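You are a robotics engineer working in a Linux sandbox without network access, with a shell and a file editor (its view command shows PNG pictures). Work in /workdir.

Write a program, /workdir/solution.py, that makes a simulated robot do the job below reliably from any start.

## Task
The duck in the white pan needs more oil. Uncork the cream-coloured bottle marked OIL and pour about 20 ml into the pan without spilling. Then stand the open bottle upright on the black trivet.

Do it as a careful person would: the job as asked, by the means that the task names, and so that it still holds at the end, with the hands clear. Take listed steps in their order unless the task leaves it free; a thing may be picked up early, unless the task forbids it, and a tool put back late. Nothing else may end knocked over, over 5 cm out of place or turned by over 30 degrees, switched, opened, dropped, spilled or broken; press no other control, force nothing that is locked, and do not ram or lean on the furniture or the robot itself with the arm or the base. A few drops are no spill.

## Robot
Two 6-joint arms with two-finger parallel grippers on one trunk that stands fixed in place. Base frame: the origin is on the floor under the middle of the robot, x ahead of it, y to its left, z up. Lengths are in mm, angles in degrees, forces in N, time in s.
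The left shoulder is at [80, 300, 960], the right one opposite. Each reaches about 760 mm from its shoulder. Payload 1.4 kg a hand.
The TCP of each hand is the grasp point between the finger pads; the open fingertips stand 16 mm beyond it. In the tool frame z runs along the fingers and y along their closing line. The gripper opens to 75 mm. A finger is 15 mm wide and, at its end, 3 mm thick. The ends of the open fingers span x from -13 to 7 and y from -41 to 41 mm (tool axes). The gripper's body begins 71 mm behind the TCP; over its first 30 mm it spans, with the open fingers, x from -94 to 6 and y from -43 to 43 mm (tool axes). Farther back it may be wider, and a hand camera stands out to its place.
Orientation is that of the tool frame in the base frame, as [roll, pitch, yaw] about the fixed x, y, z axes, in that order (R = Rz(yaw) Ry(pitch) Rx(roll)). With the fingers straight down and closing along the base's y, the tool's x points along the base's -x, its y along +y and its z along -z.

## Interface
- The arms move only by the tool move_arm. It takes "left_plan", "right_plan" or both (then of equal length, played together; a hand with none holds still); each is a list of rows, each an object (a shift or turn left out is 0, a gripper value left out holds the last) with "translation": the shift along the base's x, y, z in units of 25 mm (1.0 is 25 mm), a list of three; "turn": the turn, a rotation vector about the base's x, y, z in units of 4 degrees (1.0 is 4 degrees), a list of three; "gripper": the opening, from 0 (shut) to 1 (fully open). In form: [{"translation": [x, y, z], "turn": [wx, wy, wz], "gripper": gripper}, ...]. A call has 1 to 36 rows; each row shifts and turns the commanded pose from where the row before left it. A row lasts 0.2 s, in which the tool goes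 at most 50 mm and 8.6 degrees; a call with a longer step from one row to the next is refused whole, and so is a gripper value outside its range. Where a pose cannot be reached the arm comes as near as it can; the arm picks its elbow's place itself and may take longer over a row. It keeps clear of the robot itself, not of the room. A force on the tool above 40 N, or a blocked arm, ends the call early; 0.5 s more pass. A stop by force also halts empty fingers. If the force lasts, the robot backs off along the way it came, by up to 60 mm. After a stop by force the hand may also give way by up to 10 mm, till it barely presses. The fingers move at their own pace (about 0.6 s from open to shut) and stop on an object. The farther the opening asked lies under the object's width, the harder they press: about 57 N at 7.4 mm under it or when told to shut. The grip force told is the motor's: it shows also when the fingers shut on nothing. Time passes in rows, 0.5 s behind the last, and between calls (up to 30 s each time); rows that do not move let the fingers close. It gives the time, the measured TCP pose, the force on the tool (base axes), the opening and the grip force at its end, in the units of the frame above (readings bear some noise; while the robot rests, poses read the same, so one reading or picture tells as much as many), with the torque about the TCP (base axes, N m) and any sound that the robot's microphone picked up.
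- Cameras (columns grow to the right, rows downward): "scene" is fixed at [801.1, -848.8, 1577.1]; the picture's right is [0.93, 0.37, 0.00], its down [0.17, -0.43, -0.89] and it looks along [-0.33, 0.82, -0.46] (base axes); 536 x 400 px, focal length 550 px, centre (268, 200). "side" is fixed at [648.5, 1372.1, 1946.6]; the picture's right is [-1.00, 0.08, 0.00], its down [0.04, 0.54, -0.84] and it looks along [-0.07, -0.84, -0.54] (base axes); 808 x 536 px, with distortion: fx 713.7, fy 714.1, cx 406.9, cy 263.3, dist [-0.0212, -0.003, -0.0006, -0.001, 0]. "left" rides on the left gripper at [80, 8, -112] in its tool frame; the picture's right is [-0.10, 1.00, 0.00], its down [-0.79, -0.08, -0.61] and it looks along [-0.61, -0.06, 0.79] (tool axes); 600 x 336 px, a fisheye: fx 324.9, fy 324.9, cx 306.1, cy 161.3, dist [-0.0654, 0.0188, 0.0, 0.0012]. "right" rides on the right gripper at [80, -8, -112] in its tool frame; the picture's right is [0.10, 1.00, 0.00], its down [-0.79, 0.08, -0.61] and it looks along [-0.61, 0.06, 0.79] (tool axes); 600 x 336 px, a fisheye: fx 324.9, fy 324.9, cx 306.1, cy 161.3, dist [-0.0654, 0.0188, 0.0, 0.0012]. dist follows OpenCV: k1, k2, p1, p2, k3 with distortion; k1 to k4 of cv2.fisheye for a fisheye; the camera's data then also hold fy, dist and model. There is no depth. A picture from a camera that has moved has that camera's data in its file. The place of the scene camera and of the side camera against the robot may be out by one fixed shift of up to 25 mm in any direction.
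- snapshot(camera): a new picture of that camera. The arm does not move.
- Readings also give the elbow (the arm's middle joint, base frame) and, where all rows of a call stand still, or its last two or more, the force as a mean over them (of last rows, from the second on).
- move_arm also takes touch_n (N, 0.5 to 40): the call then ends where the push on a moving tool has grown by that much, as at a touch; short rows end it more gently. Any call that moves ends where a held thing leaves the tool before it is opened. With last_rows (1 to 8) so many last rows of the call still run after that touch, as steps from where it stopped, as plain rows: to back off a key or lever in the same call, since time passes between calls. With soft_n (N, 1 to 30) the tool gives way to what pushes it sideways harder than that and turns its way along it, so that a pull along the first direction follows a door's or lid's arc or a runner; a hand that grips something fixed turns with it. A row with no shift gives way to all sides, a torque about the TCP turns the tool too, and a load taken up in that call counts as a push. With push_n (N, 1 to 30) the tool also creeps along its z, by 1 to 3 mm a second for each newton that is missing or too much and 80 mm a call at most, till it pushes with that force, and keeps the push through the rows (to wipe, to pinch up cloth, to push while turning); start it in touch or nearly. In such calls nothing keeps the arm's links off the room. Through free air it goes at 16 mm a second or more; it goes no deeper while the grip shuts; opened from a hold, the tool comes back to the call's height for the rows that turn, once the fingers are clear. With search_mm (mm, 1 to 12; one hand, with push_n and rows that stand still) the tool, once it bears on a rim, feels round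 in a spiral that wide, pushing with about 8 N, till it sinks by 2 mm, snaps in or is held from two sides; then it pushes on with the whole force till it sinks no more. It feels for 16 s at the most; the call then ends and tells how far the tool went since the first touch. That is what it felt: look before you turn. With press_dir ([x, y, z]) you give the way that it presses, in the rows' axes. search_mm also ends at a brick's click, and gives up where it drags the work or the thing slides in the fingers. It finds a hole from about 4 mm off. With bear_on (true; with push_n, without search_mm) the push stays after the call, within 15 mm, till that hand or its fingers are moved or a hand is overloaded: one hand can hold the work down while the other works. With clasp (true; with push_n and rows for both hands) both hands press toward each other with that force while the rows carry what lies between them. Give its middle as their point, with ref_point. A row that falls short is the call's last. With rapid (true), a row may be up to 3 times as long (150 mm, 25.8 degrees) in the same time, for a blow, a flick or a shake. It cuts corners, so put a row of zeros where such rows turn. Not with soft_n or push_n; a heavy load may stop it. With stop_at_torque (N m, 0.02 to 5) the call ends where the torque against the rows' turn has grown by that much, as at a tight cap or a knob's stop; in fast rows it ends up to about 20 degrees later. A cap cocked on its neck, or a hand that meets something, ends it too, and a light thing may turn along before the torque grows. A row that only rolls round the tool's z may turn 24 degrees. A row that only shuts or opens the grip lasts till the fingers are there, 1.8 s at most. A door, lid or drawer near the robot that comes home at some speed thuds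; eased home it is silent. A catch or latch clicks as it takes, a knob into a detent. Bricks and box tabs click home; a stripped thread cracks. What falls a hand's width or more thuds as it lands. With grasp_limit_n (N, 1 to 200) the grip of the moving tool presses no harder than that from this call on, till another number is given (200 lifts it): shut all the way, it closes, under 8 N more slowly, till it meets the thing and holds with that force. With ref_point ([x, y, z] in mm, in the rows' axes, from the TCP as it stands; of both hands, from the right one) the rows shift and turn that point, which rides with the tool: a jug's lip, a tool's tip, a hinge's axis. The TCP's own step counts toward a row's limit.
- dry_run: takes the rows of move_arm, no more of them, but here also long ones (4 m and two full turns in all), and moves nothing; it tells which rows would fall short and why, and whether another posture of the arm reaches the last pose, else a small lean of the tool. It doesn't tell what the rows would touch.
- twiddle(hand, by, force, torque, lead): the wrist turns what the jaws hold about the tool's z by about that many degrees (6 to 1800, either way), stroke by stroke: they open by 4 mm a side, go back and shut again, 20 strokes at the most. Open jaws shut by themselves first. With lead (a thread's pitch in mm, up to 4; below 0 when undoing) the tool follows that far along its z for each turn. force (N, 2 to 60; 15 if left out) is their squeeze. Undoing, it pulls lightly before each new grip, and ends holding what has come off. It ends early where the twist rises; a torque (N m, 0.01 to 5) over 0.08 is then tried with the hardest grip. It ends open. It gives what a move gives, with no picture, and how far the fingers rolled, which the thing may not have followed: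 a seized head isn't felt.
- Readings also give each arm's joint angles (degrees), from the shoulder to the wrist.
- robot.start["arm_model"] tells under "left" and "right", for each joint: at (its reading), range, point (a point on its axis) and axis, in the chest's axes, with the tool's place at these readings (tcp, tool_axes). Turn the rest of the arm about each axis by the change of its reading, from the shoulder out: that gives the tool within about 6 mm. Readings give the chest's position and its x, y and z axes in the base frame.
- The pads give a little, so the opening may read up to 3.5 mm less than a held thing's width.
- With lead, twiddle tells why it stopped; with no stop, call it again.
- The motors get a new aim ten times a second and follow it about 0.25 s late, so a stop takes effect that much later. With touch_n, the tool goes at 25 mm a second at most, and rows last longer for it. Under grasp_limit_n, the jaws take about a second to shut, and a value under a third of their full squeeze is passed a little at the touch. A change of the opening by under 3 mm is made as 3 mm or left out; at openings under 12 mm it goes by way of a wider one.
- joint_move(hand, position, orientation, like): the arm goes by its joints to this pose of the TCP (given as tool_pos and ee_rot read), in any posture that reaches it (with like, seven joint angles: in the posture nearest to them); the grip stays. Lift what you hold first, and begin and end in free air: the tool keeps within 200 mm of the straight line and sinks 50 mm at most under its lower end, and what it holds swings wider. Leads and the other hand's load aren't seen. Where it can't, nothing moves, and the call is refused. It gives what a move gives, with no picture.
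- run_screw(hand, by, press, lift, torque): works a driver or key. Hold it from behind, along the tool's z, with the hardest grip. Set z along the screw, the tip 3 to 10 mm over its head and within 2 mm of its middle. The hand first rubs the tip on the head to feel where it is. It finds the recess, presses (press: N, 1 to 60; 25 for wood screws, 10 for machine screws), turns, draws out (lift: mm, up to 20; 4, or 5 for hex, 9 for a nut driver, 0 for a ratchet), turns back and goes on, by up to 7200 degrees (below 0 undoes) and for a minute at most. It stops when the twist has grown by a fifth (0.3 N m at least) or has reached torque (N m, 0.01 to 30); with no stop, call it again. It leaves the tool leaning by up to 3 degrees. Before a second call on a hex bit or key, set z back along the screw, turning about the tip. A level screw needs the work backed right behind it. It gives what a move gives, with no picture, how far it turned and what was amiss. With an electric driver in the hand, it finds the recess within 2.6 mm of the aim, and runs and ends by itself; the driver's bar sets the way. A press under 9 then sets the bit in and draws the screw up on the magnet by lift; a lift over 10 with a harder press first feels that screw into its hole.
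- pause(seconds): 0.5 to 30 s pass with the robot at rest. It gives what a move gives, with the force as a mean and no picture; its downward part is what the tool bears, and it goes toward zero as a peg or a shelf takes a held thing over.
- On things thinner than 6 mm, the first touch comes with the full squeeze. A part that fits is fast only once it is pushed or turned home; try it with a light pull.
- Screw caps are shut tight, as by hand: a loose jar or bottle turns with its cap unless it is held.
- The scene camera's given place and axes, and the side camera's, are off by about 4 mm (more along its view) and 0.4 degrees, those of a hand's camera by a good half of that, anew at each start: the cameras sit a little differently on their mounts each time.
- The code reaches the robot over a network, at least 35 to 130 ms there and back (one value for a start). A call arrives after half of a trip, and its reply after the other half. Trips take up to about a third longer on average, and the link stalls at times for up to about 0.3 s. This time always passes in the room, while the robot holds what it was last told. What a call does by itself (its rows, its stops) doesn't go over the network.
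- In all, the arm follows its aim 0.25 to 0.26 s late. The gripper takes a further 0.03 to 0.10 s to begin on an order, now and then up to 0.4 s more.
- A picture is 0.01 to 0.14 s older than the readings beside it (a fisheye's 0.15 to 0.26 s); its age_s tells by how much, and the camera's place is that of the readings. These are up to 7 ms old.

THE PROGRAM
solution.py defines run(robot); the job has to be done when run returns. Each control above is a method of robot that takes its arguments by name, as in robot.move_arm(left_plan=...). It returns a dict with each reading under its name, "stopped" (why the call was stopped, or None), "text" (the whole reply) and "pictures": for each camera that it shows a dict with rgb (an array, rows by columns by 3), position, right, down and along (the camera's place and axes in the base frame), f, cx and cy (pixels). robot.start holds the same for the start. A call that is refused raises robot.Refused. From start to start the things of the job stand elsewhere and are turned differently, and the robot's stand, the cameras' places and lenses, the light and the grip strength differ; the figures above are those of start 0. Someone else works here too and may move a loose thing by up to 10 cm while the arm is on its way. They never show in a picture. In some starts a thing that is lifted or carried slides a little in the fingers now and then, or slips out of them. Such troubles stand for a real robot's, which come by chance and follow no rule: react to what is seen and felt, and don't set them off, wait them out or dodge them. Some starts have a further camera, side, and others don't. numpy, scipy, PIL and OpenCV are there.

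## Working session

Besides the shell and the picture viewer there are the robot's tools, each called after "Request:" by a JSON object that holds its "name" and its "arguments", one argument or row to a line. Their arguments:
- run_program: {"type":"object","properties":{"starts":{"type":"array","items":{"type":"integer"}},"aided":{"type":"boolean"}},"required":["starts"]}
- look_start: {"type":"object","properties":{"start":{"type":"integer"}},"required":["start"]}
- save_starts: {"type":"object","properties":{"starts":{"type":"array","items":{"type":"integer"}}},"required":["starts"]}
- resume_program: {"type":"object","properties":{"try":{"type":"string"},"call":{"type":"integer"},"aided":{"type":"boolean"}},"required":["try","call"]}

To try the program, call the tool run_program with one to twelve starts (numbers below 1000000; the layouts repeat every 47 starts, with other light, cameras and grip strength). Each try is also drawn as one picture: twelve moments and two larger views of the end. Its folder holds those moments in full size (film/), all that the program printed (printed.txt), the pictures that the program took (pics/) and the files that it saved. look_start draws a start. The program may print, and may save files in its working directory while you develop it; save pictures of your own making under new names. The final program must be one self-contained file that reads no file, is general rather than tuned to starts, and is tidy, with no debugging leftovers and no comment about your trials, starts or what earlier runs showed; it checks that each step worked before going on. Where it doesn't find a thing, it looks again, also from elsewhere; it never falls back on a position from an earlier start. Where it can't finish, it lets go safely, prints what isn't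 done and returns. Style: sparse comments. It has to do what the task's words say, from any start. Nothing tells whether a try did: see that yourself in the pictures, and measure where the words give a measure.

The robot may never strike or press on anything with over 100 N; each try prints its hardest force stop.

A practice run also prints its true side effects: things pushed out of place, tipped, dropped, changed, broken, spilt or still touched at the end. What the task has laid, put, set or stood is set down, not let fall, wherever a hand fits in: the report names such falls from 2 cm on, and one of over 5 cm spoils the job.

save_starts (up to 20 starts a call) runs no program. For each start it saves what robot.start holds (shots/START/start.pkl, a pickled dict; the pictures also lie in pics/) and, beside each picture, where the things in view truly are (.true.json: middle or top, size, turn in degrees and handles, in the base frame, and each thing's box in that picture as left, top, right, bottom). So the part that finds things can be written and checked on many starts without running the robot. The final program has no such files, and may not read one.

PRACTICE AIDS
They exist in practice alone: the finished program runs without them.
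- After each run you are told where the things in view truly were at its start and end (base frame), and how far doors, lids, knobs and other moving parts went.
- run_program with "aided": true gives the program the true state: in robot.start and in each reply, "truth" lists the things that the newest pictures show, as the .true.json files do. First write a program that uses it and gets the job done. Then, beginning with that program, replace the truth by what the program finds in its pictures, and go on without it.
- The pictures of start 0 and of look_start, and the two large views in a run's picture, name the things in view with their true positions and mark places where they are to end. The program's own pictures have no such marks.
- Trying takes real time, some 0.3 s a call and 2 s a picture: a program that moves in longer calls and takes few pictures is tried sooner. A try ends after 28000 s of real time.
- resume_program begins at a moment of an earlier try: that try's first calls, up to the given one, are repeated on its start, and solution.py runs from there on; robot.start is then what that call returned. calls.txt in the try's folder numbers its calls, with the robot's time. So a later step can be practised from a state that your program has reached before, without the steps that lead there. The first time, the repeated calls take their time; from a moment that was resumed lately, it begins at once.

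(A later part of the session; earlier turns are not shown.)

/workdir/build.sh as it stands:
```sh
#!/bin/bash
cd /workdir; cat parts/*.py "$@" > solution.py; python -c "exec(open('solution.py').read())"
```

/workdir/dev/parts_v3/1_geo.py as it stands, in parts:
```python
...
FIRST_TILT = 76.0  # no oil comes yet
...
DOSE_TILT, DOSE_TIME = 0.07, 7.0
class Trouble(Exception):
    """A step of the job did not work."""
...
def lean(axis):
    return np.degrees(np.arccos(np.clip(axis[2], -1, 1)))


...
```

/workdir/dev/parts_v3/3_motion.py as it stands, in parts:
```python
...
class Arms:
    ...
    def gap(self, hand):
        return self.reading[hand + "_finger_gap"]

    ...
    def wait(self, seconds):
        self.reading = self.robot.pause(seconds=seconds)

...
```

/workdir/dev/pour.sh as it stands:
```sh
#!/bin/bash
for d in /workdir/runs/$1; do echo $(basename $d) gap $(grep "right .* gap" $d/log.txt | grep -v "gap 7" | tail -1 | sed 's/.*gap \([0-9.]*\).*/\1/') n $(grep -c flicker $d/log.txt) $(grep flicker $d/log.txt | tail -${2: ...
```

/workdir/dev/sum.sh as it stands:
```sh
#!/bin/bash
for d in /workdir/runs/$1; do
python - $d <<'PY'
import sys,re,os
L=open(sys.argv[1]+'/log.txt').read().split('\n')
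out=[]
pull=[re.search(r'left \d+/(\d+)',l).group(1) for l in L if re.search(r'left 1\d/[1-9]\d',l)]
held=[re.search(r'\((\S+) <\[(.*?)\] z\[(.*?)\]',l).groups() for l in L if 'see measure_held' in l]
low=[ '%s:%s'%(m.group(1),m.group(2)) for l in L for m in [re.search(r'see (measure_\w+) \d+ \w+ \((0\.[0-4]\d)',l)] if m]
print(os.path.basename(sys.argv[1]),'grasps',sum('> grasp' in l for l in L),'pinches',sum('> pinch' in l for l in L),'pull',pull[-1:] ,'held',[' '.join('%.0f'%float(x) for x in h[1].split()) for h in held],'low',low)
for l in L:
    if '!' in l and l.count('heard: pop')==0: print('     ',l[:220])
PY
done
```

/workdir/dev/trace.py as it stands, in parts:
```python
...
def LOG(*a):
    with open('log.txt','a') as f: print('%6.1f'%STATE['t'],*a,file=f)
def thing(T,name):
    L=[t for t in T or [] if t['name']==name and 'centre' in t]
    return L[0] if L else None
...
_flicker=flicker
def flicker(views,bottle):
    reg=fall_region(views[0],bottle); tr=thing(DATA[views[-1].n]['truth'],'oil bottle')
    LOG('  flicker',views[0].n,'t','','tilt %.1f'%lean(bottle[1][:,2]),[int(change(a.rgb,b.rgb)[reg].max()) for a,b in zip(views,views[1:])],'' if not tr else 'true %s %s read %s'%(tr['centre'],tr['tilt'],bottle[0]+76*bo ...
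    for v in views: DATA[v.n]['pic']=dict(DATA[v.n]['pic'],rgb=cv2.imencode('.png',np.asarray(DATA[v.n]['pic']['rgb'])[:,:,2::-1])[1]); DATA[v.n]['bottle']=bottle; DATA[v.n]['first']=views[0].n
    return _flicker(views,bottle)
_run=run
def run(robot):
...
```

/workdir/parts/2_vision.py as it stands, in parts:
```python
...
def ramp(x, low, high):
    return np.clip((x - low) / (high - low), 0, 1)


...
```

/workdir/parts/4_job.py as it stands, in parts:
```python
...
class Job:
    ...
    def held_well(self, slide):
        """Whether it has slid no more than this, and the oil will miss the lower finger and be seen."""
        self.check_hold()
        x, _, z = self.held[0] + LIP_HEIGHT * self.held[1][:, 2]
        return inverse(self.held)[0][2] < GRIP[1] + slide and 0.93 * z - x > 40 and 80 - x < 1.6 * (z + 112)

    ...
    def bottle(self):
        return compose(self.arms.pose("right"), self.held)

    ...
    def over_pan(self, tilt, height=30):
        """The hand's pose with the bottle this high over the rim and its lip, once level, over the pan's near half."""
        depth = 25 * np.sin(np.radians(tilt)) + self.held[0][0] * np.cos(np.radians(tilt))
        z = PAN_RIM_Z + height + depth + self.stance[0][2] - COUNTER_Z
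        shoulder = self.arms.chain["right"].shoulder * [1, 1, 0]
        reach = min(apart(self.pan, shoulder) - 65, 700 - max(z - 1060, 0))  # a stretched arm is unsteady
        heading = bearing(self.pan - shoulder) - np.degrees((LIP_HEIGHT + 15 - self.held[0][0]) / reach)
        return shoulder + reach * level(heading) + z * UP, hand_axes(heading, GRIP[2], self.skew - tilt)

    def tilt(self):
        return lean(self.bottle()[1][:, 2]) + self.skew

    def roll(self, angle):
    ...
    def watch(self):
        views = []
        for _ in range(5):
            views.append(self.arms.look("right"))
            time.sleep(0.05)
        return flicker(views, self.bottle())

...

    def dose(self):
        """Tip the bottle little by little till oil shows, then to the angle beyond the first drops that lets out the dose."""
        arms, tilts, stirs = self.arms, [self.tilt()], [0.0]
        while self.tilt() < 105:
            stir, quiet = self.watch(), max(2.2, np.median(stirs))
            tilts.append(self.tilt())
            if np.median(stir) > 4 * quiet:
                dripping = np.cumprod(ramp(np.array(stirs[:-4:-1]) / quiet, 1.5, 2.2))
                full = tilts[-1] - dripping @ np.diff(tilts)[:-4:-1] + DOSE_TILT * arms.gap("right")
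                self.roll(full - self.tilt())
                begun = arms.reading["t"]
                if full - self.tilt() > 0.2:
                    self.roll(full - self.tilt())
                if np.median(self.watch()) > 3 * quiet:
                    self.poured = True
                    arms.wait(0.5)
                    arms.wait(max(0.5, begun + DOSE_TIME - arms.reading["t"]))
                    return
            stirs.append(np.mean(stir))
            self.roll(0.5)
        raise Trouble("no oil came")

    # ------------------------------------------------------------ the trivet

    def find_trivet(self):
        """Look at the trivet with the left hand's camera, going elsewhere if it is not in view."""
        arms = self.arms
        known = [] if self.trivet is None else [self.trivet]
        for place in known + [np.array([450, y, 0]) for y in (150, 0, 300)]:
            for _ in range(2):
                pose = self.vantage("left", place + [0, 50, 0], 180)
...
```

```bash
cd /workdir && cat parts/2_vision.py
```

```text
# ---------------------------------------------------------------- pictures

def ramp(x, low, high):
    return np.clip((x - low) / (high - low), 0, 1)


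def sample(image, pixels):
    flat = pixels.reshape(-1, pixels.shape[-2], 2).astype(np.float32)
    values = cv2.remap(image, flat, None, cv2.INTER_LINEAR, borderMode=cv2.BORDER_REPLICATE)
    return values.reshape(pixels.shape[:-1] + image.shape[2:])


class View:
    """A picture with its camera; for a hand's camera also the hand's pose and opening."""

    def __init__(self, picture, hand=None, gap=None):
        self.rgb = np.asarray(picture["rgb"], np.float32)[..., :3]
        self.eye = np.array(picture["position"], float)
        self.axes = Rotation.from_matrix([picture[key] for key in ("right", "down", "along")]).as_matrix()
        self.focal = np.array([picture["f"], picture.get("fy", picture["f"])])
        self.middle = np.array([picture["cx"], picture["cy"]])
        self.dist = picture.get("dist", [0.0] * 5)
        self.fisheye = picture.get("model") == "fisheye"
        self.hand, self.gap = hand, gap

    def project(self, points):
        x, y, z = np.moveaxis((points - self.eye) @ self.axes.T, -1, 0)
        k = self.dist
        if self.fisheye:
            r = np.hypot(x, y) + 1e-9
            angle = np.arctan2(r, z)
            gain = angle * np.polyval([k[3], k[2], k[1], k[0], 1], angle ** 2) / r
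        else:
            z = np.maximum(z, 1e-3)
            r2 = np.minimum((x * x + y * y) / z ** 2, 1.5)
            gain = np.polyval([k[4], k[1], k[0], 1], r2) / z
        return np.stack([x * gain, y * gain], -1) * self.focal + self.middle

    def sees(self, points):
        """Which points lie in the picture and not behind the camera's own gripper."""
        u, v = np.moveaxis(self.project(points), -1, 0)
        seen = (u > 2) & (v > 2) & (u < self.rgb.shape[1] - 3) & (v < self.rgb.shape[0] - 3)
        if self.hand is not None:
            eye, ray = (self.eye - self.hand[0]) @ self.hand[1], (points - self.eye) @ self.hand[1]
            length = np.linalg.norm(ray, axis=-1)
            for reach in range(78, 190, 6):
                x, y, z = np.moveaxis(eye + ray * (reach / length)[..., None], -1, 0)
                out = np.abs(y) - self.gap / 2
                finger = (z < 18) & (x > 0.93 * z - 30) & (out > 0) & (out < 9 - 0.25 * z)
                body = (z < -66) & (np.abs(y) < 55)
                seen &= ~((finger | body) & (x < 10) & (reach < length))
        return seen

    @cached_property
    def colour(self):
        """Log brightness, red-green and yellow-blue, scaled so that faint changes of hue count."""
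        r, g, b = np.moveaxis(np.log(self.rgb + 30), -1, 0)
        return np.dstack([gaussian_filter((r + g + b) / 3, 0.7),
                          gaussian_filter(2.5 * (r - g), 1.0), gaussian_filter(2.0 * ((r + g) / 2 - b), 1.0)])

    @cached_property
    def tensor(self):
        dv, du = np.gradient(self.colour, axis=(0, 1))
        return np.dstack([(du * du).sum(-1), (dv * dv).sum(-1), (du * dv).sum(-1)])

    def edge(self, pixels, normals):
        """The strength of edges across the normals, less that of edges along them."""
        uu, vv, uv = np.moveaxis(sample(self.tensor, pixels), -1, 0)
        nu, nv = np.moveaxis(normals, -1, 0)
        return np.sqrt(np.maximum((uu - vv) * (nu * nu - nv * nv) + 4 * uv * nu * nv - 0.4 * (uu + vv), 0))

    @cached_property
    def woodiness(self):
        r, g, b = np.moveaxis(gaussian_filter(self.rgb, (0.6, 0.6, 0)), -1, 0)
        hue = (g - b) / np.maximum(r - b, 1)
        return ramp((r - b) / (r + 10), 0.15, 0.45) * ramp(hue, 0.18, 0.33) * ramp(hue, 0.8, 0.65)


# The inner and the outer edge of a finger as its camera sees them (tool axes, y from the pad).
FINGER = {-1: [(-4.4, 0, 14), (-12.6, 0, 6), (-25.8, 0, -13), (-38.3, 0, -33)],
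          1: [(6, 3.6, 10), (6, 7.9, -13), (6, 14.4, -28), (6, 21.8, -46), (6, 25, -55)]}


def mount_error(view):
    """How far a hand's camera sits from its given place (tool axes), judged by the outline of the dark fingers."""
    edges = np.vstack([np.linspace((*a, outward), (*b, outward), 8)
                       for outward, line in FINGER.items() for a, b in zip(line, line[1:])]) + [0, view.gap / 2, 0, 0]
    edges = np.vstack([edges, edges * [1, -1, 1, -1]])
    best = np.zeros(3)
    for step, count in ((1.6, 8), (0.4, 5)):
        shifts = best + step * np.array(list(product(range(-count, count + 1), repeat=3)))
        points = edges[:, :3] - shifts[:, None]
        outside, inside = (sample(view.colour[..., 0], view.project(view.hand[0] + (points + side * edges[:, 3:] * [0, 1, 0]) @ view.hand[1].T))
                           for side in (step, -step))
        score = np.tanh(2 * (outside - inside)).mean(-1)
        best = shifts[score.argmax()]
    return best if score.max() > 0.3 else np.zeros(3)


# ---------------------------------------------------------------- the bottle and its cork

def surface(profile, aspect=1.0, power=2.0):
    """Points and normals of a body whose superelliptic section follows a (radius, height) profile."""
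    profile = np.array(profile, float)
    rings = np.vstack([np.linspace(a, b, int(np.linalg.norm(b - a) / 3) + 1, endpoint=False)
                       for a, b in zip(profile, profile[1:])] + [profile[-1]])
    angles = np.linspace(0, 2 * np.pi, 48, endpoint=False)
    section = np.column_stack([np.cos(angles), np.sin(angles), 0 * angles])
    section = section / (np.abs(section) ** power).sum(1, keepdims=True) ** (1 / power) * [1, aspect, 0]
    points = rings[:, :1, None] * section + rings[:, 1:, None] * UP
    return points, unit(np.cross(np.roll(points, -1, 1) - np.roll(points, 1, 1), np.gradient(points, axis=0)))


PROFILE = [(20, 0), (22.5, 0.3), (24, 1.5), (24.5, 4), (24.5, 106), (23.7, 112), (20.8, 118), (11.3, 131),
           (11.2, 146), (12.5, 148), (12.5, 151), (12, 151.8), (10.5, 152)]
BOTTLE = [surface(PROFILE, 43 / 49, 5.4)]
SHOULDER = [surface([(24.5, 95)] + PROFILE[4:], 43 / 49, 5.4)]
CORKED = [surface(PROFILE[:-2], 43 / 49, 5.4),
          surface([(11, 153.9), (12.2, 154), (12.7, 155), (13.5, 166), (12.9, 168), (11.5, 169), (9, 169.2)])]


def outline(shapes, pose, view):
    """The visible points of the shapes' silhouette, their pixels and the normals in the picture."""
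    eye, found = (view.eye - pose[0]) @ pose[1], []
    for points, normals in shapes:
        both = np.concatenate([points, normals], -1)
        facing = ((points - eye) * normals).sum(-1)
        for a, b, fa, fb in ((both, np.roll(both, 1, 1), facing, np.roll(facing, 1, 1)),
                             (both[1:], both[:-1], facing[1:], facing[:-1])):
            cut = fa * fb < 0
            found.append(a[cut] + (b[cut] - a[cut]) * (fa[cut] / (fa[cut] - fb[cut]))[:, None])
    found = np.vstack(found)
    points, normals = pose[0] + found[:, :3] @ pose[1].T, found[:, 3:] @ pose[1].T
    seen = view.sees(points)
    points, normals = points[seen], normals[seen]
    pixels = view.project(points)
    cell = 1.5 * view.focal[0] / np.linalg.norm(pose[0] + 100 * pose[1][:, 2] - view.eye)
    _, kept = np.unique((pixels // cell) @ [1, 4096], return_index=True)
    return points[kept], pixels[kept], unit(view.project(points[kept] + normals[kept]) - pixels[kept])


def support(shapes, pose, view):
    """How well the picture's edges bear out the silhouette, from 0 to 1."""
    _, pixels, normals = outline(shapes, pose, view)
    if len(pixels) < 20:
        return 0.0
    before, on, beyond = view.edge(pixels + np.array([-1.5, 0, 1.5])[:, None, None] * normals, normals)
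    return float(np.mean(on / (0.015 + np.maximum(on, np.maximum(before, beyond))) * ramp(on / (1e-6 + np.maximum(before, beyond)), 0.6, 1.3)))


def fit(shapes, pose, view, spread, widths=(4, 3, 2, 1.5, 1, 1), prior=None):
    """Draw the silhouette onto the edges. spread: how far shift (mm) and turn (degrees) may be off the prior."""
    prior = prior or pose
    stiffness = 4 / np.square(spread)
    for width in widths:
        points, pixels, normals = outline(shapes, pose, view)
        if len(pixels) < 20:
            break
        offsets = np.linspace(-2.5, 2.5, 21) * max(width, 1.2)
        strength = view.edge(pixels[:, None] + offsets[:, None] * normals[:, None], normals[:, None])
        near = np.exp(-0.5 * (offsets / (1.5 * width)) ** 2)
        likely = strength ** 2 * (strength / (0.01 + maximum_filter(strength, (1, 7)))) ** 2 / (strength + 0.03) ** 1.5 * near
        total = likely.sum(1) + 1e-9
        wanted = likely @ offsets / total
        weight = total / (total + 0.1) / (1 + (wanted / width) ** 2)
        pivot = pose[0] + 100 * pose[1][:, 2]
        motions = [axis + 0 * points for axis in pose[1].T] + [np.radians(np.cross(axis, points - pivot)) for axis in pose[1].T]
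        jacobian = ((view.project(points + np.array(motions)) - pixels) * normals).sum(-1)
        off = np.r_[(prior[0] + 100 * prior[1][:, 2] - pivot) @ pose[1], rotvec(pose[1].T @ prior[1])]
        step = np.linalg.solve((jacobian * weight) @ jacobian.T + np.diag(stiffness),
                               jacobian @ (weight * wanted) + stiffness * off)
        axes = pose[1] @ rotation(step[3:])
        pose = pivot + pose[1] @ step[:3] - 100 * axes[:, 2], axes
    return pose


def cork_candidates(view, places, count):
    """The places of a grid at which the picture shows a cork-sized spot of wood."""
    pixels = view.project(places)
    scale = view.focal[0] / np.linalg.norm(places - view.eye, axis=-1)[..., None]
    sums = cv2.integral(view.woodiness, sdepth=cv2.CV_32F)

    def total(half):
        return sum(du * dv * sample(sums, pixels + 0.5 + half * scale * [du, dv]) for du in (-1, 1) for dv in (-1, 1))

    score = (total(8) / 256 - (total(26) - total(17)) / 1548) / scale[..., 0] ** 2 * view.sees(places)
    peaks = (score == maximum_filter(score, 9)) & (score > max(0.15, 0.5 * score.max()))
    return places[peaks][np.argsort(-score[peaks])[:count]]


def grid(origin, first, second):
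    return origin + first[:, None] + second[None]


def plane(xs, ys, z):
    return grid(z * UP, np.outer(xs, [1, 0, 0]), np.outer(ys, [0, 1, 0]))


def cork_of(pose):
    return pose[0] + CORK_HEIGHT * pose[1][:, 2]


def best_fit(shapes, starts, view, spread):
    """The support and the pose of the best fit from any of the starting poses."""
    def ranked(pairs, widths):
        poses = [(fit(shapes, pose, view, spread, widths, start), start) for pose, start in pairs]
        return sorted(((support(shapes, pose, view), pose, start) for pose, start in poses), key=lambda r: -r[0])

    rough = ranked([(start, start) for start in starts], (3, 2, 1.5))
    fine = ranked([(pose, start) for _, pose, start in rough[:6]], (2, 1.5, 1, 1, 1))
    return fine[0][:2] if fine else (0.0, None)


def bottle_starts(view, corks, axes, yaws=(0,), ranges=(1,), leans=(0,)):
    for cork, yaw, scale, tip in product(corks, yaws, ranges, leans):
        turned = rotation(tip * view.axes[2]) @ axes @ rotation(yaw * UP)
        yield view.eye + scale * (cork - view.eye) - CORK_HEIGHT * turned[:, 2], turned


def search_bottle(view):
    """Look for the corked bottle all over the front of the counter."""
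    corks = cork_candidates(view, plane(np.arange(300, 720, 4), np.arange(-480, 400, 4), COUNTER_Z + CORK_HEIGHT), 4)
    if view.hand is None:
        return best_fit(CORKED, bottle_starts(view, corks, np.eye(3), range(0, 180, 30)), view, [10, 10, 4, 1, 1, 20])
    starts = bottle_starts(view, corks[:2], np.eye(3), range(0, 180, 30), (0.8, 0.9, 1, 1.1, 1.22))
    return best_fit(CORKED, starts, view, [25, 25, 25, 4, 4, 20])


def across(view, reach, step):
    steps = np.arange(-reach, reach + step / 2, step)
    return grid(0, np.outer(steps, view.axes[0]), np.outer(steps, view.axes[1]))


def snapped(view, shapes, starts, reach, count):
    """The starting poses, shifted across the view to where their silhouettes meet most edges."""
    for place, axes in starts:
        shifts = across(view, reach, 2 * np.linalg.norm(place + 100 * axes[:, 2] - view.eye) / view.focal[0])
        points, _, normals = outline(shapes, (place, axes), view)
        if len(points) > 20:
            strength = view.edge(view.project(points[::3] + shifts[..., None, :]), normals[::3])
            score = (strength / (strength + 0.03)).mean(-1)
            peaks = score == maximum_filter(score, 5)
            yield from ((place + shift, axes) for shift in shifts[peaks][np.argsort(-score[peaks])[:count]])


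def measure_corked(view, guess, reach, yaws=(0,), twist=1):
    """Fit the corked bottle within reach of where it is expected; it may lean otherwise than expected."""
    corks = cork_candidates(view, cork_of(guess) + across(view, reach, 2), 2)
    starts = bottle_starts(view, corks, guess[1], yaws, (0.8, 0.87, 0.94, 1, 1.07, 1.15), (-8, -4, 0, 4, 8))
    return best_fit(CORKED, snapped(view, CORKED, starts, 6, 1), view, [25, 25, 25, 3, 3, twist])


def measure_close(view, shapes, guess):
    """Fit shapes that are nearly where they are expected."""
    starts = bottle_starts(view, [cork_of(guess)], guess[1], (0,), (0.9, 0.95, 1, 1.05, 1.1), (-2, 0, 2))
    return best_fit(shapes, snapped(view, shapes, starts, 14, 2), view, [10, 10, 10, 0.5, 0.5, 0.5])


def measure_open(view, guess):
    starts = bottle_starts(view, [cork_of(guess)], guess[1], (0,), (0.9, 1, 1.1), (-6, 0, 6))
    return best_fit(BOTTLE, snapped(view, BOTTLE, starts, 55, 2), view, [25, 25, 25, 4, 4, 6])


def measure_held(view, guess):
    """The bottle in the hand whose camera took the picture; it may have slid down or swivelled between the pads."""
    fits = []
    for slide, swivel in product(range(0, 29, 7), (0, -6, 6)):
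        prior = compose(guess, (-slide * UP, np.eye(3)))
        start = compose((np.zeros(3), rotation([0, swivel, 0])), prior)
        pose = fit(BOTTLE, compose(view.hand, start), view, [4, 4, 6, 3, 3, 2], (3, 2, 1.5, 1.5, 1, 1), compose(view.hand, prior))
        fits.append(((support(BOTTLE, pose, view) + support(SHOULDER, pose, view)) / 2 - 0.002 * slide, pose))
    score, pose = max(fits, key=lambda found: found[0])
    return score, compose(inverse(view.hand), pose)


# ---------------------------------------------------------------- the trivet and the pan

def find_disc(view, feature, radius, skirt, places):
    """The score (0 to 1) and the middle of the level disc that the feature fills best, among the places."""
    spokes = np.array([level(angle) for angle in range(0, 360, 10)])
    scores = []
    for chunk in np.array_split(places, len(places) // 2000 + 1):
        middle = chunk[:, None]
        hem = np.clip(2 * (unit((view.eye - middle) * [1, 1, 0]) * spokes).sum(-1, keepdims=True), 0, 1) * skirt * UP
        contrast = sum(np.clip(sample(feature, view.project(middle + (1 - band) * radius * spokes))
                               - sample(feature, view.project(middle + (1 + band) * radius * spokes - hem)), -0.5, 1)
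                       for band in (0.05, 0.14)) / 2
        seen = view.sees(middle + radius * spokes)
        scores.append((contrast * seen).sum(1) / np.maximum(seen.sum(1), 0.6 * len(spokes)))
    scores = np.concatenate(scores)
    weights = np.maximum(scores - scores.max() + 0.03, 0) * (np.linalg.norm(places - places[scores.argmax()], axis=1) < 40)
    return scores.max(), weights @ places / weights.sum()


def find_round(view, feature, radius, skirt, region):
    """A hand's camera is placed less surely, so there the distance is judged by the size."""
    places = region.reshape(-1, 3)
    scales = [1] if view.hand is None else [0.8, 0.9, 1, 1.12, 1.25]
    score, middle = find_disc(view, feature, radius, skirt, np.vstack([view.eye + s * (places - view.eye) for s in scales]))
    steps = np.arange(-15, 16, 3.0)
    places = (middle + plane(steps, steps, 0)).reshape(-1, 3)
    scales = [1] if view.hand is None else np.linspace(0.9, 1.1, 11)
    return find_disc(view, feature, radius, skirt, np.vstack([view.eye + s * (places - view.eye) for s in scales]))


def find_trivet(view):
    darkness = -gaussian_filter(view.colour[..., 0], 0.7) / 0.8
    return find_round(view, darkness, TRIVET_RADIUS, 14, plane(np.arange(330, 660, 10), np.arange(-400, 500, 10), TRIVET_Z))


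def find_pan(view):
    r, g, b = np.moveaxis(gaussian_filter(view.rgb, (1, 1, 0)), -1, 0)
    creaminess = (np.minimum(r, g) - b) / (np.maximum(r, g) + 60) / 0.1
    return find_round(view, creaminess, PAN_RADIUS, 0, plane(np.arange(600, 1000, 12), np.arange(-450, 300, 12), PAN_RIM_Z))


def clutter(view, spot):
    """How much edge the counter shows round a spot."""
    steps = np.arange(-50, 51, 2.0)
    points = (spot + plane(steps, steps, 0)).reshape(-1, 3)
    points = points[view.sees(points)]
    if len(points) < 0.4 * len(steps) ** 2:
        return np.inf
    return np.sqrt(np.percentile(sample(view.tensor, view.project(points))[:, :2].sum(-1), 99))


# ---------------------------------------------------------------- the oil

def change(first, second):
    """How much each pixel's yellowness differs between two pictures, exposure and shake aside."""
    dark, bright = sorted((first, second), key=np.mean)
    levels = [np.percentile(rgb[::2, ::2], np.linspace(0, 100, 41), axis=(0, 1)) for rgb in (dark, bright)]
    dark = np.dstack([np.interp(dark[..., c], levels[0][:, c], levels[1][:, c]) for c in range(3)])
    a, b = (gaussian_filter(rgb @ [0.25, 0.25, -1], (0.8, 1.6)) for rgb in (dark, bright))
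    differs, slope = np.abs(a - b), np.hypot(*np.gradient((a + b) / 2))
    steep = slope > np.percentile(slope, 97)
    shake = np.percentile(differs[steep] / slope[steep], 75)
    return differs - 2 * shake * maximum_filter(slope, 3)


def flicker(views, bottle):
    """How much stirs under the tipped bottle's neck from each picture, taken at rest, to the next."""
    corners = np.array([bottle[0] + height * bottle[1][:, 2] - drop * UP
                        for height, drop in ((122, 5), (160, 5), (164, 45), (122, 45))])
    pixels = np.round(views[0].project(corners)).astype(np.int32)
    region = cv2.fillPoly(np.zeros(views[0].rgb.shape[:2], np.uint8), [pixels], 1) > 0
    return [change(a.rgb, b.rgb)[region].max() for a, b in zip(views, views[1:])]
```

```bash
cd /workdir && cat dev/t29.py dev/mkw.py && ls dev/watch && time python dev/t29.py 2>&1 | tail -60
```

```text
from lib import *
out={}
for f in sorted(glob.glob('watch/*.pkl')):
    W=pickle.load(open(f,'rb'))
    out[f[6:-4]]=[(lean(w['bottle'][1][:,2]),flicker([View(p,w['hand'],w['gap']) for p in w['pics']],w['bottle'])) for w in W]
pickle.dump(out,open('t29.pkl','wb'))
for k,rows in out.items():
    q=np.median([r[1] for r in rows[:12]])
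    print(k,'quiet %.1f'%q,' '.join('%.1f[%s]'%(r[0],','.join('%.0f'%(x/q) if x/q>3 else '%.1f'%(x/q) for x in r[1])) for r in rows if np.median(r[1])>1.7*q or np.mean(r[1])>1.8*q))
from lib import *
os.makedirs('watch',exist_ok=True)
for d in sum([sorted(glob.glob('/workdir/runs/'+p)) for p in sys.argv[1:]],[]):
    D=load(d); firsts=sorted(set(v['first'] for v in D.values() if 'first' in v))
    if not firsts: continue
    W=[]
    for f in firsts:
        I=[f+i for i in range(40) if D.get(f+i,{}).get('first')==f]
        W.append(dict(n=f,pics=[dict(D[i]['pic'],rgb=np.asarray(D[i]['pic']['rgb']).astype(np.uint8)) for i in I],hand=D[f]['hand'],gap=D[f]['gap'],bottle=D[f]['bottle']))
    pickle.dump(W,open('watch/%s.pkl'%os.path.basename(d).replace('start','s'),'wb'))
033_s1.pkl
033_s13.pkl
033_s14.pkl
033_s3.pkl
033_s8.pkl
034_s15.pkl
034_s7.pkl
035_s15.pkl
035_s16.pkl
035_s17.pkl
036_s10.pkl
036_s15.pkl
036_s18.pkl
036_s21.pkl
041_s10.pkl
041_s15.pkl
041_s19.pkl
041_s20.pkl
real	0m0.393s
user	0m0.497s
sys	0m0.062s
```

```bash
cd /workdir/dev && cat lib.py && time python t29.py 2>&1 | tail -60
```

```text
import sys,pickle,glob,time,json,os
sys.path.insert(0,'/workdir/dev')
exec(open('/workdir/parts/1_geo.py').read()); exec(open('/workdir/parts/2_vision.py').read())
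from mont import mont
np.set_printoptions(precision=1,suppress=True,linewidth=200)
def thing(T,name):
    L=[t for t in T or [] if t['name']==name and 'centre' in t]
    return L[0] if L else None
def draw(view,shapes,pose,label='',size=300,col=(0,255,0),flip=True,tall=2):
    px=outline(shapes,pose,view)[1] if pose else []
    if len(px)==0: px=view.middle[None]
    c=(px.min(0)+px.max(0))/2; h=max(np.ptp(px,axis=0).max()*0.6,20); k=size*tall/(2*h)
    M=np.array([[k,0,size/2-k*c[0]],[0,k,size*tall/2-k*c[1]]])
    im=cv2.warpAffine(view.rgb[:,:,::-1].astype(np.uint8),M,(size,int(tall*size)),flags=cv2.INTER_CUBIC)
    for p in px@M[:,:2].T+M[:,2]: cv2.circle(im,tuple(int(round(x)) for x in p),1,col,-1)
    if flip and view.hand is not None: im=im[::-1,::-1].copy()
    for i,l in enumerate(label.split('\n')): cv2.putText(im,l,(3,16+18*i),0,0.5,(255,0,255),2)
    return im
def load(d):
    D=pickle.load(open(d+'/data.pkl','rb'))
    for v in D.values():
        if np.ndim(v['pic']['rgb'])<3: v['pic']['rgb']=cv2.imdecode(v['pic']['rgb'],1)[:,:,::-1]
    for k,v in D.items(): v['view']=View(v['pic'],v['hand'],v['gap'])
    return D
def calls(pattern,name):
    for d in sorted(glob.glob('/workdir/runs/'+pattern)):
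        if not os.path.exists(d+'/data.pkl'): continue
        for k,v in load(d).items():
            for c in v.get('calls',[]):
                if c[0]==name: yield os.path.basename(d).replace('start','s')+':%s'%k,v,c[1],c[2]
033_s1 quiet 1.5 84.9[13,14,5,7] 87.6[23,38,50,39]
033_s13 quiet 2.1 87.6[15,15,5,8] 90.6[14,14,13,8]
033_s14 quiet 3.7 84.4[7,6,4,6] 86.9[18,19,18,19]
033_s3 quiet 2.9 87.2[5,8,10,1.1] 90.0[35,31,22,28]
033_s8 quiet 2.5 81.5[2.9,2.3,0.9,1.8] 87.3[22,0.8,0.6,0.6] 88.1[9,10,6,5] 90.8[10,9,9,7]
034_s15 quiet 4.1 85.0[4,4,10,3] 85.0[4,8,4,8] 85.9[9,4,7,4] 86.4[8,5,10,10] 88.8[8,16,11,10]
034_s7 quiet 3.0 90.6[4,7,9,5] 93.4[13,17,16,10]
035_s15 quiet 3.3 87.3[10,11,3,4] 89.6[14,17,18,20]
035_s16 quiet 2.3 90.7[7,12,20,19] 93.5[19,21,23,17]
035_s17 quiet 1.9 85.8[2.3,2.1,1.4,0.9] 87.1[8,2.4,3,3] 89.8[38,21,24,24]
036_s10 quiet 3.2 
036_s15 quiet 3.5 86.3[3,4,5,2.5] 86.4[4,3,3,1.9] 87.0[8,5,1.6,6] 87.6[7,7,2.6,2.0] 88.1[12,8,2.3,9] 90.2[7,9,9,9]
036_s18 quiet 2.8 87.6[6,5,4,6] 90.9[12,13,8,7]
036_s21 quiet 3.1 79.4[1.8,5,2.9,1.9] 83.9[1.0,1.1,2.7,3.0] 90.1[4,4,10,5] 92.8[16,12,19,19]
041_s10 quiet 3.3 90.6[2.8,10,8,11] 91.2[5,7,3,6] 92.2[7,9,9,9] 92.5[8,6,7,7] 92.9[9,7,8,16] 93.1[9,10,11,8] 93.9[12,14,12,10] 94.0[12,9,8,4] 94.8[11,12,9,6] 96.2[11,9,8,5]
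041_s15 quiet 3.4 86.5[5,16,7,8] 89.4[6,7,5,7]
041_s19 quiet 1.5 81.1[1.1,1.2,2.6,2.7] 86.6[7,3,6,6] 87.3[6,11,11,10] 87.7[23,19,13,5] 88.1[18,11,7,10] 90.5[17,19,9,1.3] 91.2[13,9,13,14] 91.6[24,19,27,21] 92.1[2.4,7,6,35] 92.6[6,8,33,11] 93.1[34,7,7,8] 93.6[3,8,6,18] 94.1[37,11,6,9] 97.4[10,14,16,18] 97.6[9,12,11,19] 98.5[40,35,34,36] 99.4[30,15,9,13]
041_s20 quiet 3.3 77.1[4,0.8,2.9,0.9] 90.4[3,4,1.0,0.8] 91.0[4,3,5,6] 93.5[9,6,9,10]
real	1m4.119s
user	1m3.298s
sys	0m0.775s
```

```bash
cd /workdir && cp -r parts dev/parts_v4 && python - <<'EOF'
import re
p='parts/4_job.py'; s=open(p).read()
old=s[s.index("    def dose(self):"):s.index("    # ------------------------------------------------------------ the trivet")]
new='''    def dose(self):
        """Tip the bottle little by little till oil shows, then to the angle beyond the first drops that lets out the dose."""
        arms, tilts, watches = self.arms, [self.tilt()], [self.watch()]
        while self.tilt() < 105:
            self.roll(0.5)
            stir, quiet = self.watch(), np.clip(np.median(np.concatenate(watches)), 1.4, 4.5)
            if np.mean(stir) > 2 * quiet and np.median(stir) < 5 * quiet:
                stir += self.watch()
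            tilts.append(self.tilt())
            if np.median(stir) > 3 * quiet:
                dripping = np.cumprod([ramp(np.mean(earlier) / quiet, 1.8, 2.8) for earlier in watches[:-4:-1]])
                full = tilts[-1] - dripping @ np.diff(tilts)[:-4:-1] + DOSE_TILT * arms.gap("right")
                self.roll(full - self.tilt())
                begun = arms.reading["t"]
                if full - self.tilt() > 0.2:
                    self.roll(full - self.tilt())
                if np.percentile(self.watch() + self.watch(), 75) > 3 * quiet:
                    self.poured = True
                    arms.wait(0.5)
                    arms.wait(max(0.5, begun + DOSE_TIME - arms.reading["t"]))
                    return
            watches.append(stir)
        raise Trouble("no oil came")

'''
s=s.replace(old,new)
s=s.replace("80 - x < 1.6 * (z + 112)","80 - x < 1.55 * (z + 112)")
s=s.replace('''        depth = 25 * np.sin(np.radians(tilt)) + self.held[0][0] * np.cos(np.radians(tilt))
''','''        tipped = np.radians(min(tilt, FIRST_TILT))
        depth = 25 * np.sin(tipped) + self.held[0][0] * np.cos(tipped)
''')
open(p,'w').write(s)
p='dev/trace.py'; s=open(p).read()
old=s[s.index("def flicker(views,bottle):"):s.index("    for v in views: DATA")]
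new='''def flicker(views,bottle):
    r=_flicker(views,bottle); tr=thing(DATA[views[-1].n]['truth'],'oil bottle')
    LOG('  flicker',views[0].n,'t','','tilt %.1f'%lean(bottle[1][:,2]),[int(round(x)) for x in r],'' if not tr else 'true %s %s read %s'%(tr['centre'],tr['tilt'],bottle[0]+76*bottle[1][:,2]))
'''
s=s.replace(old,new).replace("    return _flicker(views,bottle)\n","    return r\n")
open(p,'w').write(s)
EOF
grep -n "flicker" runs/041*start15/log.txt | tail -8 | cut -c1-200; ls runs | tail -8
```

```text
279: 199.3   flicker 155 t  tilt 83.8 [2, 2, 2, 2] true [776.0, -290.0, 1030.0] 84 read [ 763.8 -288.8 1050.7]
281: 201.6   flicker 160 t  tilt 84.0 [3, 3, 2, 1] true [776.0, -290.0, 1030.0] 84 read [ 764.1 -288.  1051.2]
283: 203.8   flicker 165 t  tilt 84.8 [6, 3, 2, 2] true [776.0, -290.0, 1029.0] 85 read [ 763.6 -289.  1050.3]
285: 206.1   flicker 170 t  tilt 85.1 [2, 4, 3, 2] true [776.0, -290.0, 1029.0] 85 read [ 763.6 -288.6 1050.2]
287: 208.3   flicker 175 t  tilt 85.7 [3, 3, 1, 2] true [776.0, -289.0, 1030.0] 86 read [ 764.  -287.9 1051.2]
289: 210.6   flicker 180 t  tilt 85.9 [1, 2, 2, 3] true [776.0, -289.0, 1030.0] 86 read [ 764.1 -288.  1051.5]
291: 212.9   flicker 185 t  tilt 86.5 [53, 28, 3, 16] true [777.0, -289.0, 1031.0] 87 read [ 764.4 -288.1 1052.3]
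294: 216.2   flicker 190 t  tilt 89.4 [12, 10, 11, 14] true [778.0, -287.0, 1031.0] 89 read [ 765.2 -287.3 1052.2]
037_start10
038_start10
039_start10
040_start10
041_start10
041_start15
041_start19
041_start20
```

```bash
cd /workdir && ./build.sh dev/trace.py
```

```text
(no output)
```

Request:
{"name": "run_program", "arguments": {
  "starts": [10,19,20,22],
  "aided": true
}}

```text
start 10: the program ran to its end; ended at 201 s after 312 calls; force stops 0; side effects: none; picture: runs/042_start10/film.png
truly, at the start (base frame, mm): oil bottle middle [514.0, -119.0, 976.0], turned 45.0 degrees; shallow casserole pan middle [770.0, -60.0, 934.0], turned -90.0 degrees; trivet top [430.0, 80.0, 918.0], turned -90.0 degrees; trivet middle [430.0, 80.0, 909.0], turned -90.0 degrees; hob power key middle [624.0, 60.0, 905.0], slid to -0.0 (shut 0.0, open 2.0); cork stopper middle [514.0, -119.0, 1055.0], turned 45.0 degrees; top drawer unit drawer middle [640.0, 400.0, 777.0], slid to 0.0 (shut 0.0, open 635.0); slotted turner middle [758.0, 267.0, 916.0], turned -2.0 degrees; steel mixing bowl middle [715.0, 450.0, 950.0], turned -90.0 degrees; minus key middle [624.0, 15.0, 905.0], slid to -0.0 (shut 0.0, open 2.0)
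truly, at the end (base frame, mm): oil bottle middle [441.0, 64.0, 994.0], turned 47.0 degrees; shallow casserole pan middle [770.0, -60.0, 934.0], turned -90.0 degrees; trivet top [430.0, 80.0, 918.0], turned -90.0 degrees; trivet middle [430.0, 80.0, 909.0], turned -90.0 degrees; cork stopper middle [446.0, 277.0, 913.0], turned 179.0 degrees; plus key middle [624.0, -25.0, 905.0], slid to -0.0 (shut 0.0, open 2.0); minus key middle [624.0, 15.0, 905.0], slid to -0.0 (shut 0.0, open 2.0); hob power key middle [624.0, 60.0, 905.0], slid to -0.0 (shut 0.0, open 2.0); left zone key middle [624.0, -90.0, 905.0], slid to -0.0 (shut 0.0, open 2.0); duck piece middle [668.0, 4.0, 924.0], turned -90.0 degrees; middle zone key middle [624.0, -145.0, 905.0], slid to -0.0 (shut 0.0, open 2.0); duck piece middle [668.0, -83.0, 922.0], turned -90.0 degrees; duck piece middle [690.0, 7.0, 920.0], turned -89.0 degrees; duck piece middle [690.0, -76.0, 919.0], turned 166.0 degrees; right zone key middle [624.0, -200.0, 905.0], slid to -0.0 (shut 0.0, open 2.0); duck piece middle [698.0, 43.0, 924.0], turned -91.0 degrees
truly, parts that move: hob power key slides from 0 (shut) to 2 (open) mm: -0 at the start, -0 to -0 on the way, -0 at the end; top drawer unit drawer slides from 0 (shut) to 635 (open) mm: 0 at the start, 0 to 0 on the way, 0 at the end; minus key slides from 0 (shut) to 2 (open) mm: -0 at the start, -0 to -0 on the way, -0 at the end; right zone key slides from 0 (shut) to 2 (open) mm: -0 at the start, -0 to -0 on the way, -0 at the end; middle zone key slides from 0 (shut) to 2 (open) mm: -0 at the start, -0 to -0 on the way, -0 at the end; left zone key slides from 0 (shut) to 2 (open) mm: -0 at the start, -0 to -0 on the way, -0 at the end; plus key slides from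 0 (shut) to 2 (open) mm: -0 at the start, -0 to -0 on the way, -0 at the end

start 19: the program ran to its end; ended at 239 s after 317 calls; force stops 0; side effects: none; picture: runs/042_start19/film.png
truly, at the start (base frame, mm): oil bottle middle [534.0, -78.0, 976.0], turned 120.0 degrees; shallow casserole pan middle [770.0, -10.0, 934.0], turned -90.0 degrees; trivet top [422.0, 168.0, 918.0], turned 48.0 degrees; trivet middle [422.0, 168.0, 909.0], turned 48.0 degrees; hob power key middle [624.0, 110.0, 905.0], slid to -0.0 (shut 0.0, open 2.0); minus key middle [624.0, 65.0, 905.0], slid to -0.0 (shut 0.0, open 2.0); slotted turner middle [758.0, 317.0, 916.0], turned -2.0 degrees; cork stopper middle [534.0, -78.0, 1055.0], turned 120.0 degrees; top drawer unit drawer middle [640.0, 450.0, 777.0], slid to 0.0 (shut 0.0, open 635.0)
truly, at the end (base frame, mm): oil bottle middle [431.0, 179.0, 994.0], turned 142.0 degrees; shallow casserole pan middle [770.0, -10.0, 934.0], turned -90.0 degrees; trivet top [422.0, 168.0, 918.0], turned 48.0 degrees; trivet middle [422.0, 168.0, 909.0], turned 48.0 degrees; hob power key middle [624.0, 110.0, 905.0], slid to -0.0 (shut 0.0, open 2.0); minus key middle [624.0, 65.0, 905.0], slid to -0.0 (shut 0.0, open 2.0); cork stopper middle [499.0, 392.0, 913.0], turned -110.0 degrees; plus key middle [624.0, 25.0, 905.0], slid to -0.0 (shut 0.0, open 2.0); duck piece middle [668.0, 54.0, 924.0], turned -90.0 degrees; left zone key middle [624.0, -40.0, 905.0], slid to -0.0 (shut 0.0, open 2.0); duck piece middle [691.0, 56.0, 920.0], turned -90.0 degrees; duck piece middle [698.0, 93.0, 924.0], turned -91.0 degrees; duck piece middle [692.0, -1.0, 926.0], turned -22.0 degrees; middle zone key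 middle [624.0, -95.0, 905.0], slid to -0.0 (shut 0.0, open 2.0); duck piece middle [706.0, 66.0, 920.0], turned -90.0 degrees; duck piece middle [686.0, -52.0, 925.0], turned 94.0 degrees
truly, parts that move: hob power key slides from 0 (shut) to 2 (open) mm: -0 at the start, -0 to -0 on the way, -0 at the end; minus key slides from 0 (shut) to 2 (open) mm: -0 at the start, -0 to -0 on the way, -0 at the end; top drawer unit drawer slides from 0 (shut) to 635 (open) mm: 0 at the start, 0 to 0 on the way, 0 at the end; middle zone key slides from 0 (shut) to 2 (open) mm: -0 at the start, -0 to -0 on the way, -0 at the end; left zone key slides from 0 (shut) to 2 (open) mm: -0 at the start, -0 to -0 on the way, -0 at the end; right zone key slides from 0 (shut) to 2 (open) mm: -0 at the start, -0 to -0 on the way, -0 at the end; plus key slides from 0 (shut) to 2 (open) mm: -0 at the start, -0 to -0 on the way, -0 at the end; top pan drawer unit pan drawer slides from 0 (shut) to 635 (open) mm: 0 at the start, 0 to 0 on the way, 0 at the end

start 20: the program ran to its end; ended at 188 s after 288 calls; force stops 0; side effects: duck was pushed out of place; duck was pushed out of place; duck was pushed out of place; duck was pushed out of place; duck was pushed out of place; duck was pushed out of place; picture: runs/042_start20/film.png
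truly, at the start (base frame, mm): oil bottle middle [399.0, -190.0, 976.0], turned -111.0 degrees; shallow casserole pan middle [770.0, -160.0, 934.0], turned -90.0 degrees; trivet top [448.0, 140.0, 918.0], turned -170.0 degrees; trivet middle [448.0, 140.0, 909.0], turned -170.0 degrees; cork stopper middle [399.0, -190.0, 1055.0], turned -111.0 degrees; top drawer unit drawer middle [640.0, 300.0, 777.0], slid to 0.0 (shut 0.0, open 635.0); steel mixing bowl middle [715.0, 350.0, 950.0], turned -90.0 degrees; right zone key middle [624.0, -300.0, 905.0], slid to -0.0 (shut 0.0, open 2.0)
truly, at the end (base frame, mm): oil bottle middle [458.0, 140.0, 994.0], turned -39.0 degrees; shallow casserole pan middle [770.0, -160.0, 934.0], turned -90.0 degrees; trivet top [448.0, 140.0, 918.0], turned -170.0 degrees; trivet middle [448.0, 140.0, 909.0], turned -170.0 degrees; cork stopper middle [455.0, 342.0, 913.0], turned 94.0 degrees; hob power key middle [624.0, -40.0, 905.0], slid to -0.0 (shut 0.0, open 2.0); minus key middle [624.0, -85.0, 905.0], slid to -0.0 (shut 0.0, open 2.0); plus key middle [624.0, -125.0, 905.0], slid to -0.0 (shut 0.0, open 2.0); duck piece middle [675.0, -98.0, 924.0], turned -127.0 degrees; duck piece middle [698.0, -57.0, 924.0], turned -91.0 degrees; duck piece middle [694.0, -85.0, 920.0], turned -78.0 degrees; slotted turner middle [758.0, 167.0, 916.0], turned -2.0 degrees; duck piece middle [710.0, -80.0, 920.0], turned -78.0 degrees; duck piece middle [728.0, -46.0, 925.0], turned -89.0 degrees; left zone key middle [624.0, -190.0, 905.0], slid to -0.0 (shut 0.0, open 2.0); duck piece middle [684.0, -144.0, 930.0], turned 113.0 degrees
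truly, parts that move: top drawer unit drawer slides from 0 (shut) to 635 (open) mm: 0 at the start, 0 to 0 on the way, 0 at the end; right zone key slides from 0 (shut) to 2 (open) mm: -0 at the start, -0 to -0 on the way, -0 at the end; middle zone key slides from 0 (shut) to 2 (open) mm: -0 at the start, -0 to -0 on the way, -0 at the end; left zone key slides from 0 (shut) to 2 (open) mm: -0 at the start, -0 to -0 on the way, -0 at the end; plus key slides from 0 (shut) to 2 (open) mm: -0 at the start, -0 to -0 on the way, -0 at the end; minus key slides from 0 (shut) to 2 (open) mm: -0 at the start, -0 to -0 on the way, -0 at the end; hob power key slides from 0 (shut) to 2 (open) mm: -0 at the start, -0 to -0 on the way, -0 at the end

start 22: the program ran to its end; ended at 243 s after 346 calls; force stops 0; side effects: none; picture: runs/042_start22/film.png
truly, at the start (base frame, mm): oil bottle middle [476.0, -212.0, 976.0], turned -6.0 degrees; shallow casserole pan middle [770.0, -110.0, 934.0], turned -90.0 degrees; trivet top [463.0, 90.0, 918.0], turned 164.0 degrees; trivet middle [463.0, 90.0, 909.0], turned 164.0 degrees; cork stopper middle [476.0, -212.0, 1055.0], turned -6.0 degrees; top drawer unit drawer middle [640.0, 350.0, 777.0], slid to 0.0 (shut 0.0, open 635.0); steel mixing bowl middle [715.0, 400.0, 950.0], turned -90.0 degrees; slotted turner middle [758.0, 217.0, 916.0], turned -2.0 degrees; hob power key middle [624.0, 10.0, 905.0], slid to -0.0 (shut 0.0, open 2.0)
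truly, at the end (base frame, mm): oil bottle middle [462.0, 106.0, 994.0], turned 45.0 degrees; shallow casserole pan middle [770.0, -110.0, 934.0], turned -90.0 degrees; trivet top [463.0, 90.0, 918.0], turned 164.0 degrees; trivet middle [463.0, 90.0, 909.0], turned 164.0 degrees; cork stopper middle [482.0, 303.0, 913.0], turned -178.0 degrees; hob power key middle [624.0, 10.0, 905.0], slid to -0.0 (shut 0.0, open 2.0); minus key middle [624.0, -35.0, 905.0], slid to -0.0 (shut 0.0, open 2.0); plus key middle [624.0, -75.0, 905.0], slid to -0.0 (shut 0.0, open 2.0); duck piece middle [668.0, -46.0, 924.0], turned -90.0 degrees; left zone key middle [624.0, -140.0, 905.0], slid to -0.0 (shut 0.0, open 2.0); duck piece middle [698.0, -7.0, 924.0], turned -90.0 degrees; duck piece middle [691.0, -44.0, 920.0], turned -90.0 degrees; duck piece middle [685.0, -107.0, 919.0], turned -90.0 degrees; duck piece middle [665.0, -136.0, 921.0], turned -90.0 degrees; duck piece middle [706.0, -34.0, 920.0], turned -90.0 degrees; middle zone key middle [624.0, -195.0, 905.0], slid to -0.0 (shut 0.0, open 2.0)
truly, parts that move: top drawer unit drawer slides from 0 (shut) to 635 (open) mm: 0 at the start, 0 to 0 on the way, 0 at the end; hob power key slides from 0 (shut) to 2 (open) mm: -0 at the start, -0 to -0 on the way, -0 at the end; right zone key slides from 0 (shut) to 2 (open) mm: -0 at the start, -0 to -0 on the way, -0 at the end; middle zone key slides from 0 (shut) to 2 (open) mm: -0 at the start, -0 to -0 on the way, -0 at the end; left zone key slides from 0 (shut) to 2 (open) mm: -0 at the start, -0 to -0 on the way, -0 at the end; plus key slides from 0 (shut) to 2 (open) mm: -0 at the start, -0 to -0 on the way, -0 at the end; minus key slides from 0 (shut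) to 2 (open) mm: -0 at the start, -0 to -0 on the way, -0 at the end
```

```bash
cd /workdir && dev/sum.sh '042*'; dev/pour.sh '042*' 7; cat runs/042*/printed.txt
```

```text
042_start10 grasps 1 pinches 1 pull ['14'] held ['80 1 26', '80 0 25', '80 1 26', '78 -1 25', '78 0 26', '79 -0 23'] low ['measure_close:0.46', 'measure_close:0.49', 'measure_held:0.43', 'measure_held:0.39', 'measure_held:0.41', 'measure_held:0.45', 'measure_held:0.42', 'measure_held:0.47', 'measure_open:0.44', 'measure_open:0.45', 'measure_open:0.43']
       102.1    ! stopped in row 2 (right hand): the arm was blocked; the commanded pose is now the measured one ['stopped in row 2 (right hand): the arm was blocked; the commanded pose is now the measured one']
       165.2    ! stopped in row 2 (right hand): the arm was blocked; the commanded pose is now the measured one ['stopped in row 2 (right hand): the arm was blocked; the commanded pose is now the measured one']
       186.1    ! None ['heard: thud']
042_start19 grasps 2 pinches 1 pull ['28'] held ['85 -1 27', '81 1 23', '80 -0 20', '88 -0 27', '91 -2 32', '91 0 34', '91 -0 33'] low ['measure_close:0.46', 'measure_held:0.47', 'measure_corked:0.43', 'measure_close:0.44', 'measure_held:0.38', 'measure_held:0.46', 'measure_held:0.42']
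        26.6    ! stopped in row 6 (right hand): the held thing left the tool; the commanded pose is now the measured one ['stopped in row 6 (right hand): the held thing left the tool; the commanded pose is now the measured on
       217.1    ! None ['heard: thud']
       220.9    ! None ['heard: thud']
042_start20 grasps 1 pinches 1 pull ['20'] held ['81 0 24', '83 0 22', '81 -0 22', '81 -1 23', '82 -1 22', '82 -0 22'] low ['measure_held:0.45', 'measure_held:0.49', 'measure_open:0.43', 'measure_open:0.44', 'measure_open:0.47', 'measure_open:0.49']
       168.3    ! None ['heard: thud']
042_start22 grasps 2 pinches 1 pull ['22'] held ['79 1 28', '79 0 26', '79 0 25', '77 -1 28', '79 0 28', '79 0 26', '79 -1 20', '78 -1 19', '78 -1 19'] low ['measure_held:0.46', 'measure_held:0.43', 'measure_held:0.43', 'measure_held:0.43', 'measure_open:0.48', 'measure_close:0.48', 'measure_held:0.39', 'measure_held:0.40', 'measure_held:0.43', 'measure_open:0.34', 'measure_open:0.49']
042_start10 gap 42.6 n 35 160@88.7[8,2,4,3]86 165@89.5[3,3,3,6]87 170@89.9[4,3,3,3]87 175@90.2[8,16,11,12]88 180@90.2[26,25,6,31]88 185@93.0[43,35,35,33]90 190@93.0[31,40,30,32]90
042_start19 gap 48.2 n 31 149@84.5[2,2,2,2]83 154@84.8[10,3,2,1]84 159@85.3[1,1,1,1]84 164@85.8[2,2,1,2]85 169@86.4[13,17,56,27]85 174@89.9[36,57,52,27]89 179@89.9[68,38,27,37]89
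042_start20 gap 48.3 n 31 140@89.3[3,3,3,3]87 145@90.0[3,3,3,3]87 150@90.4[3,3,3,3]88 155@90.9[3,3,4,3]88 160@91.4[19,19,14,16]89 165@95.1[18,17,20,20]92 170@95.1[40,35,28,27]92
042_start22 gap 42.7 n 33 150@82.2[2,3,3,2]84 155@82.4[2,2,2,2]84 160@83.1[9,4,14,11]85 165@83.1[2,2,2,2]85 170@83.6[15,15,28,12]85 175@86.0[56,58,57,32]87 180@86.0[29,44,19,38]87
```

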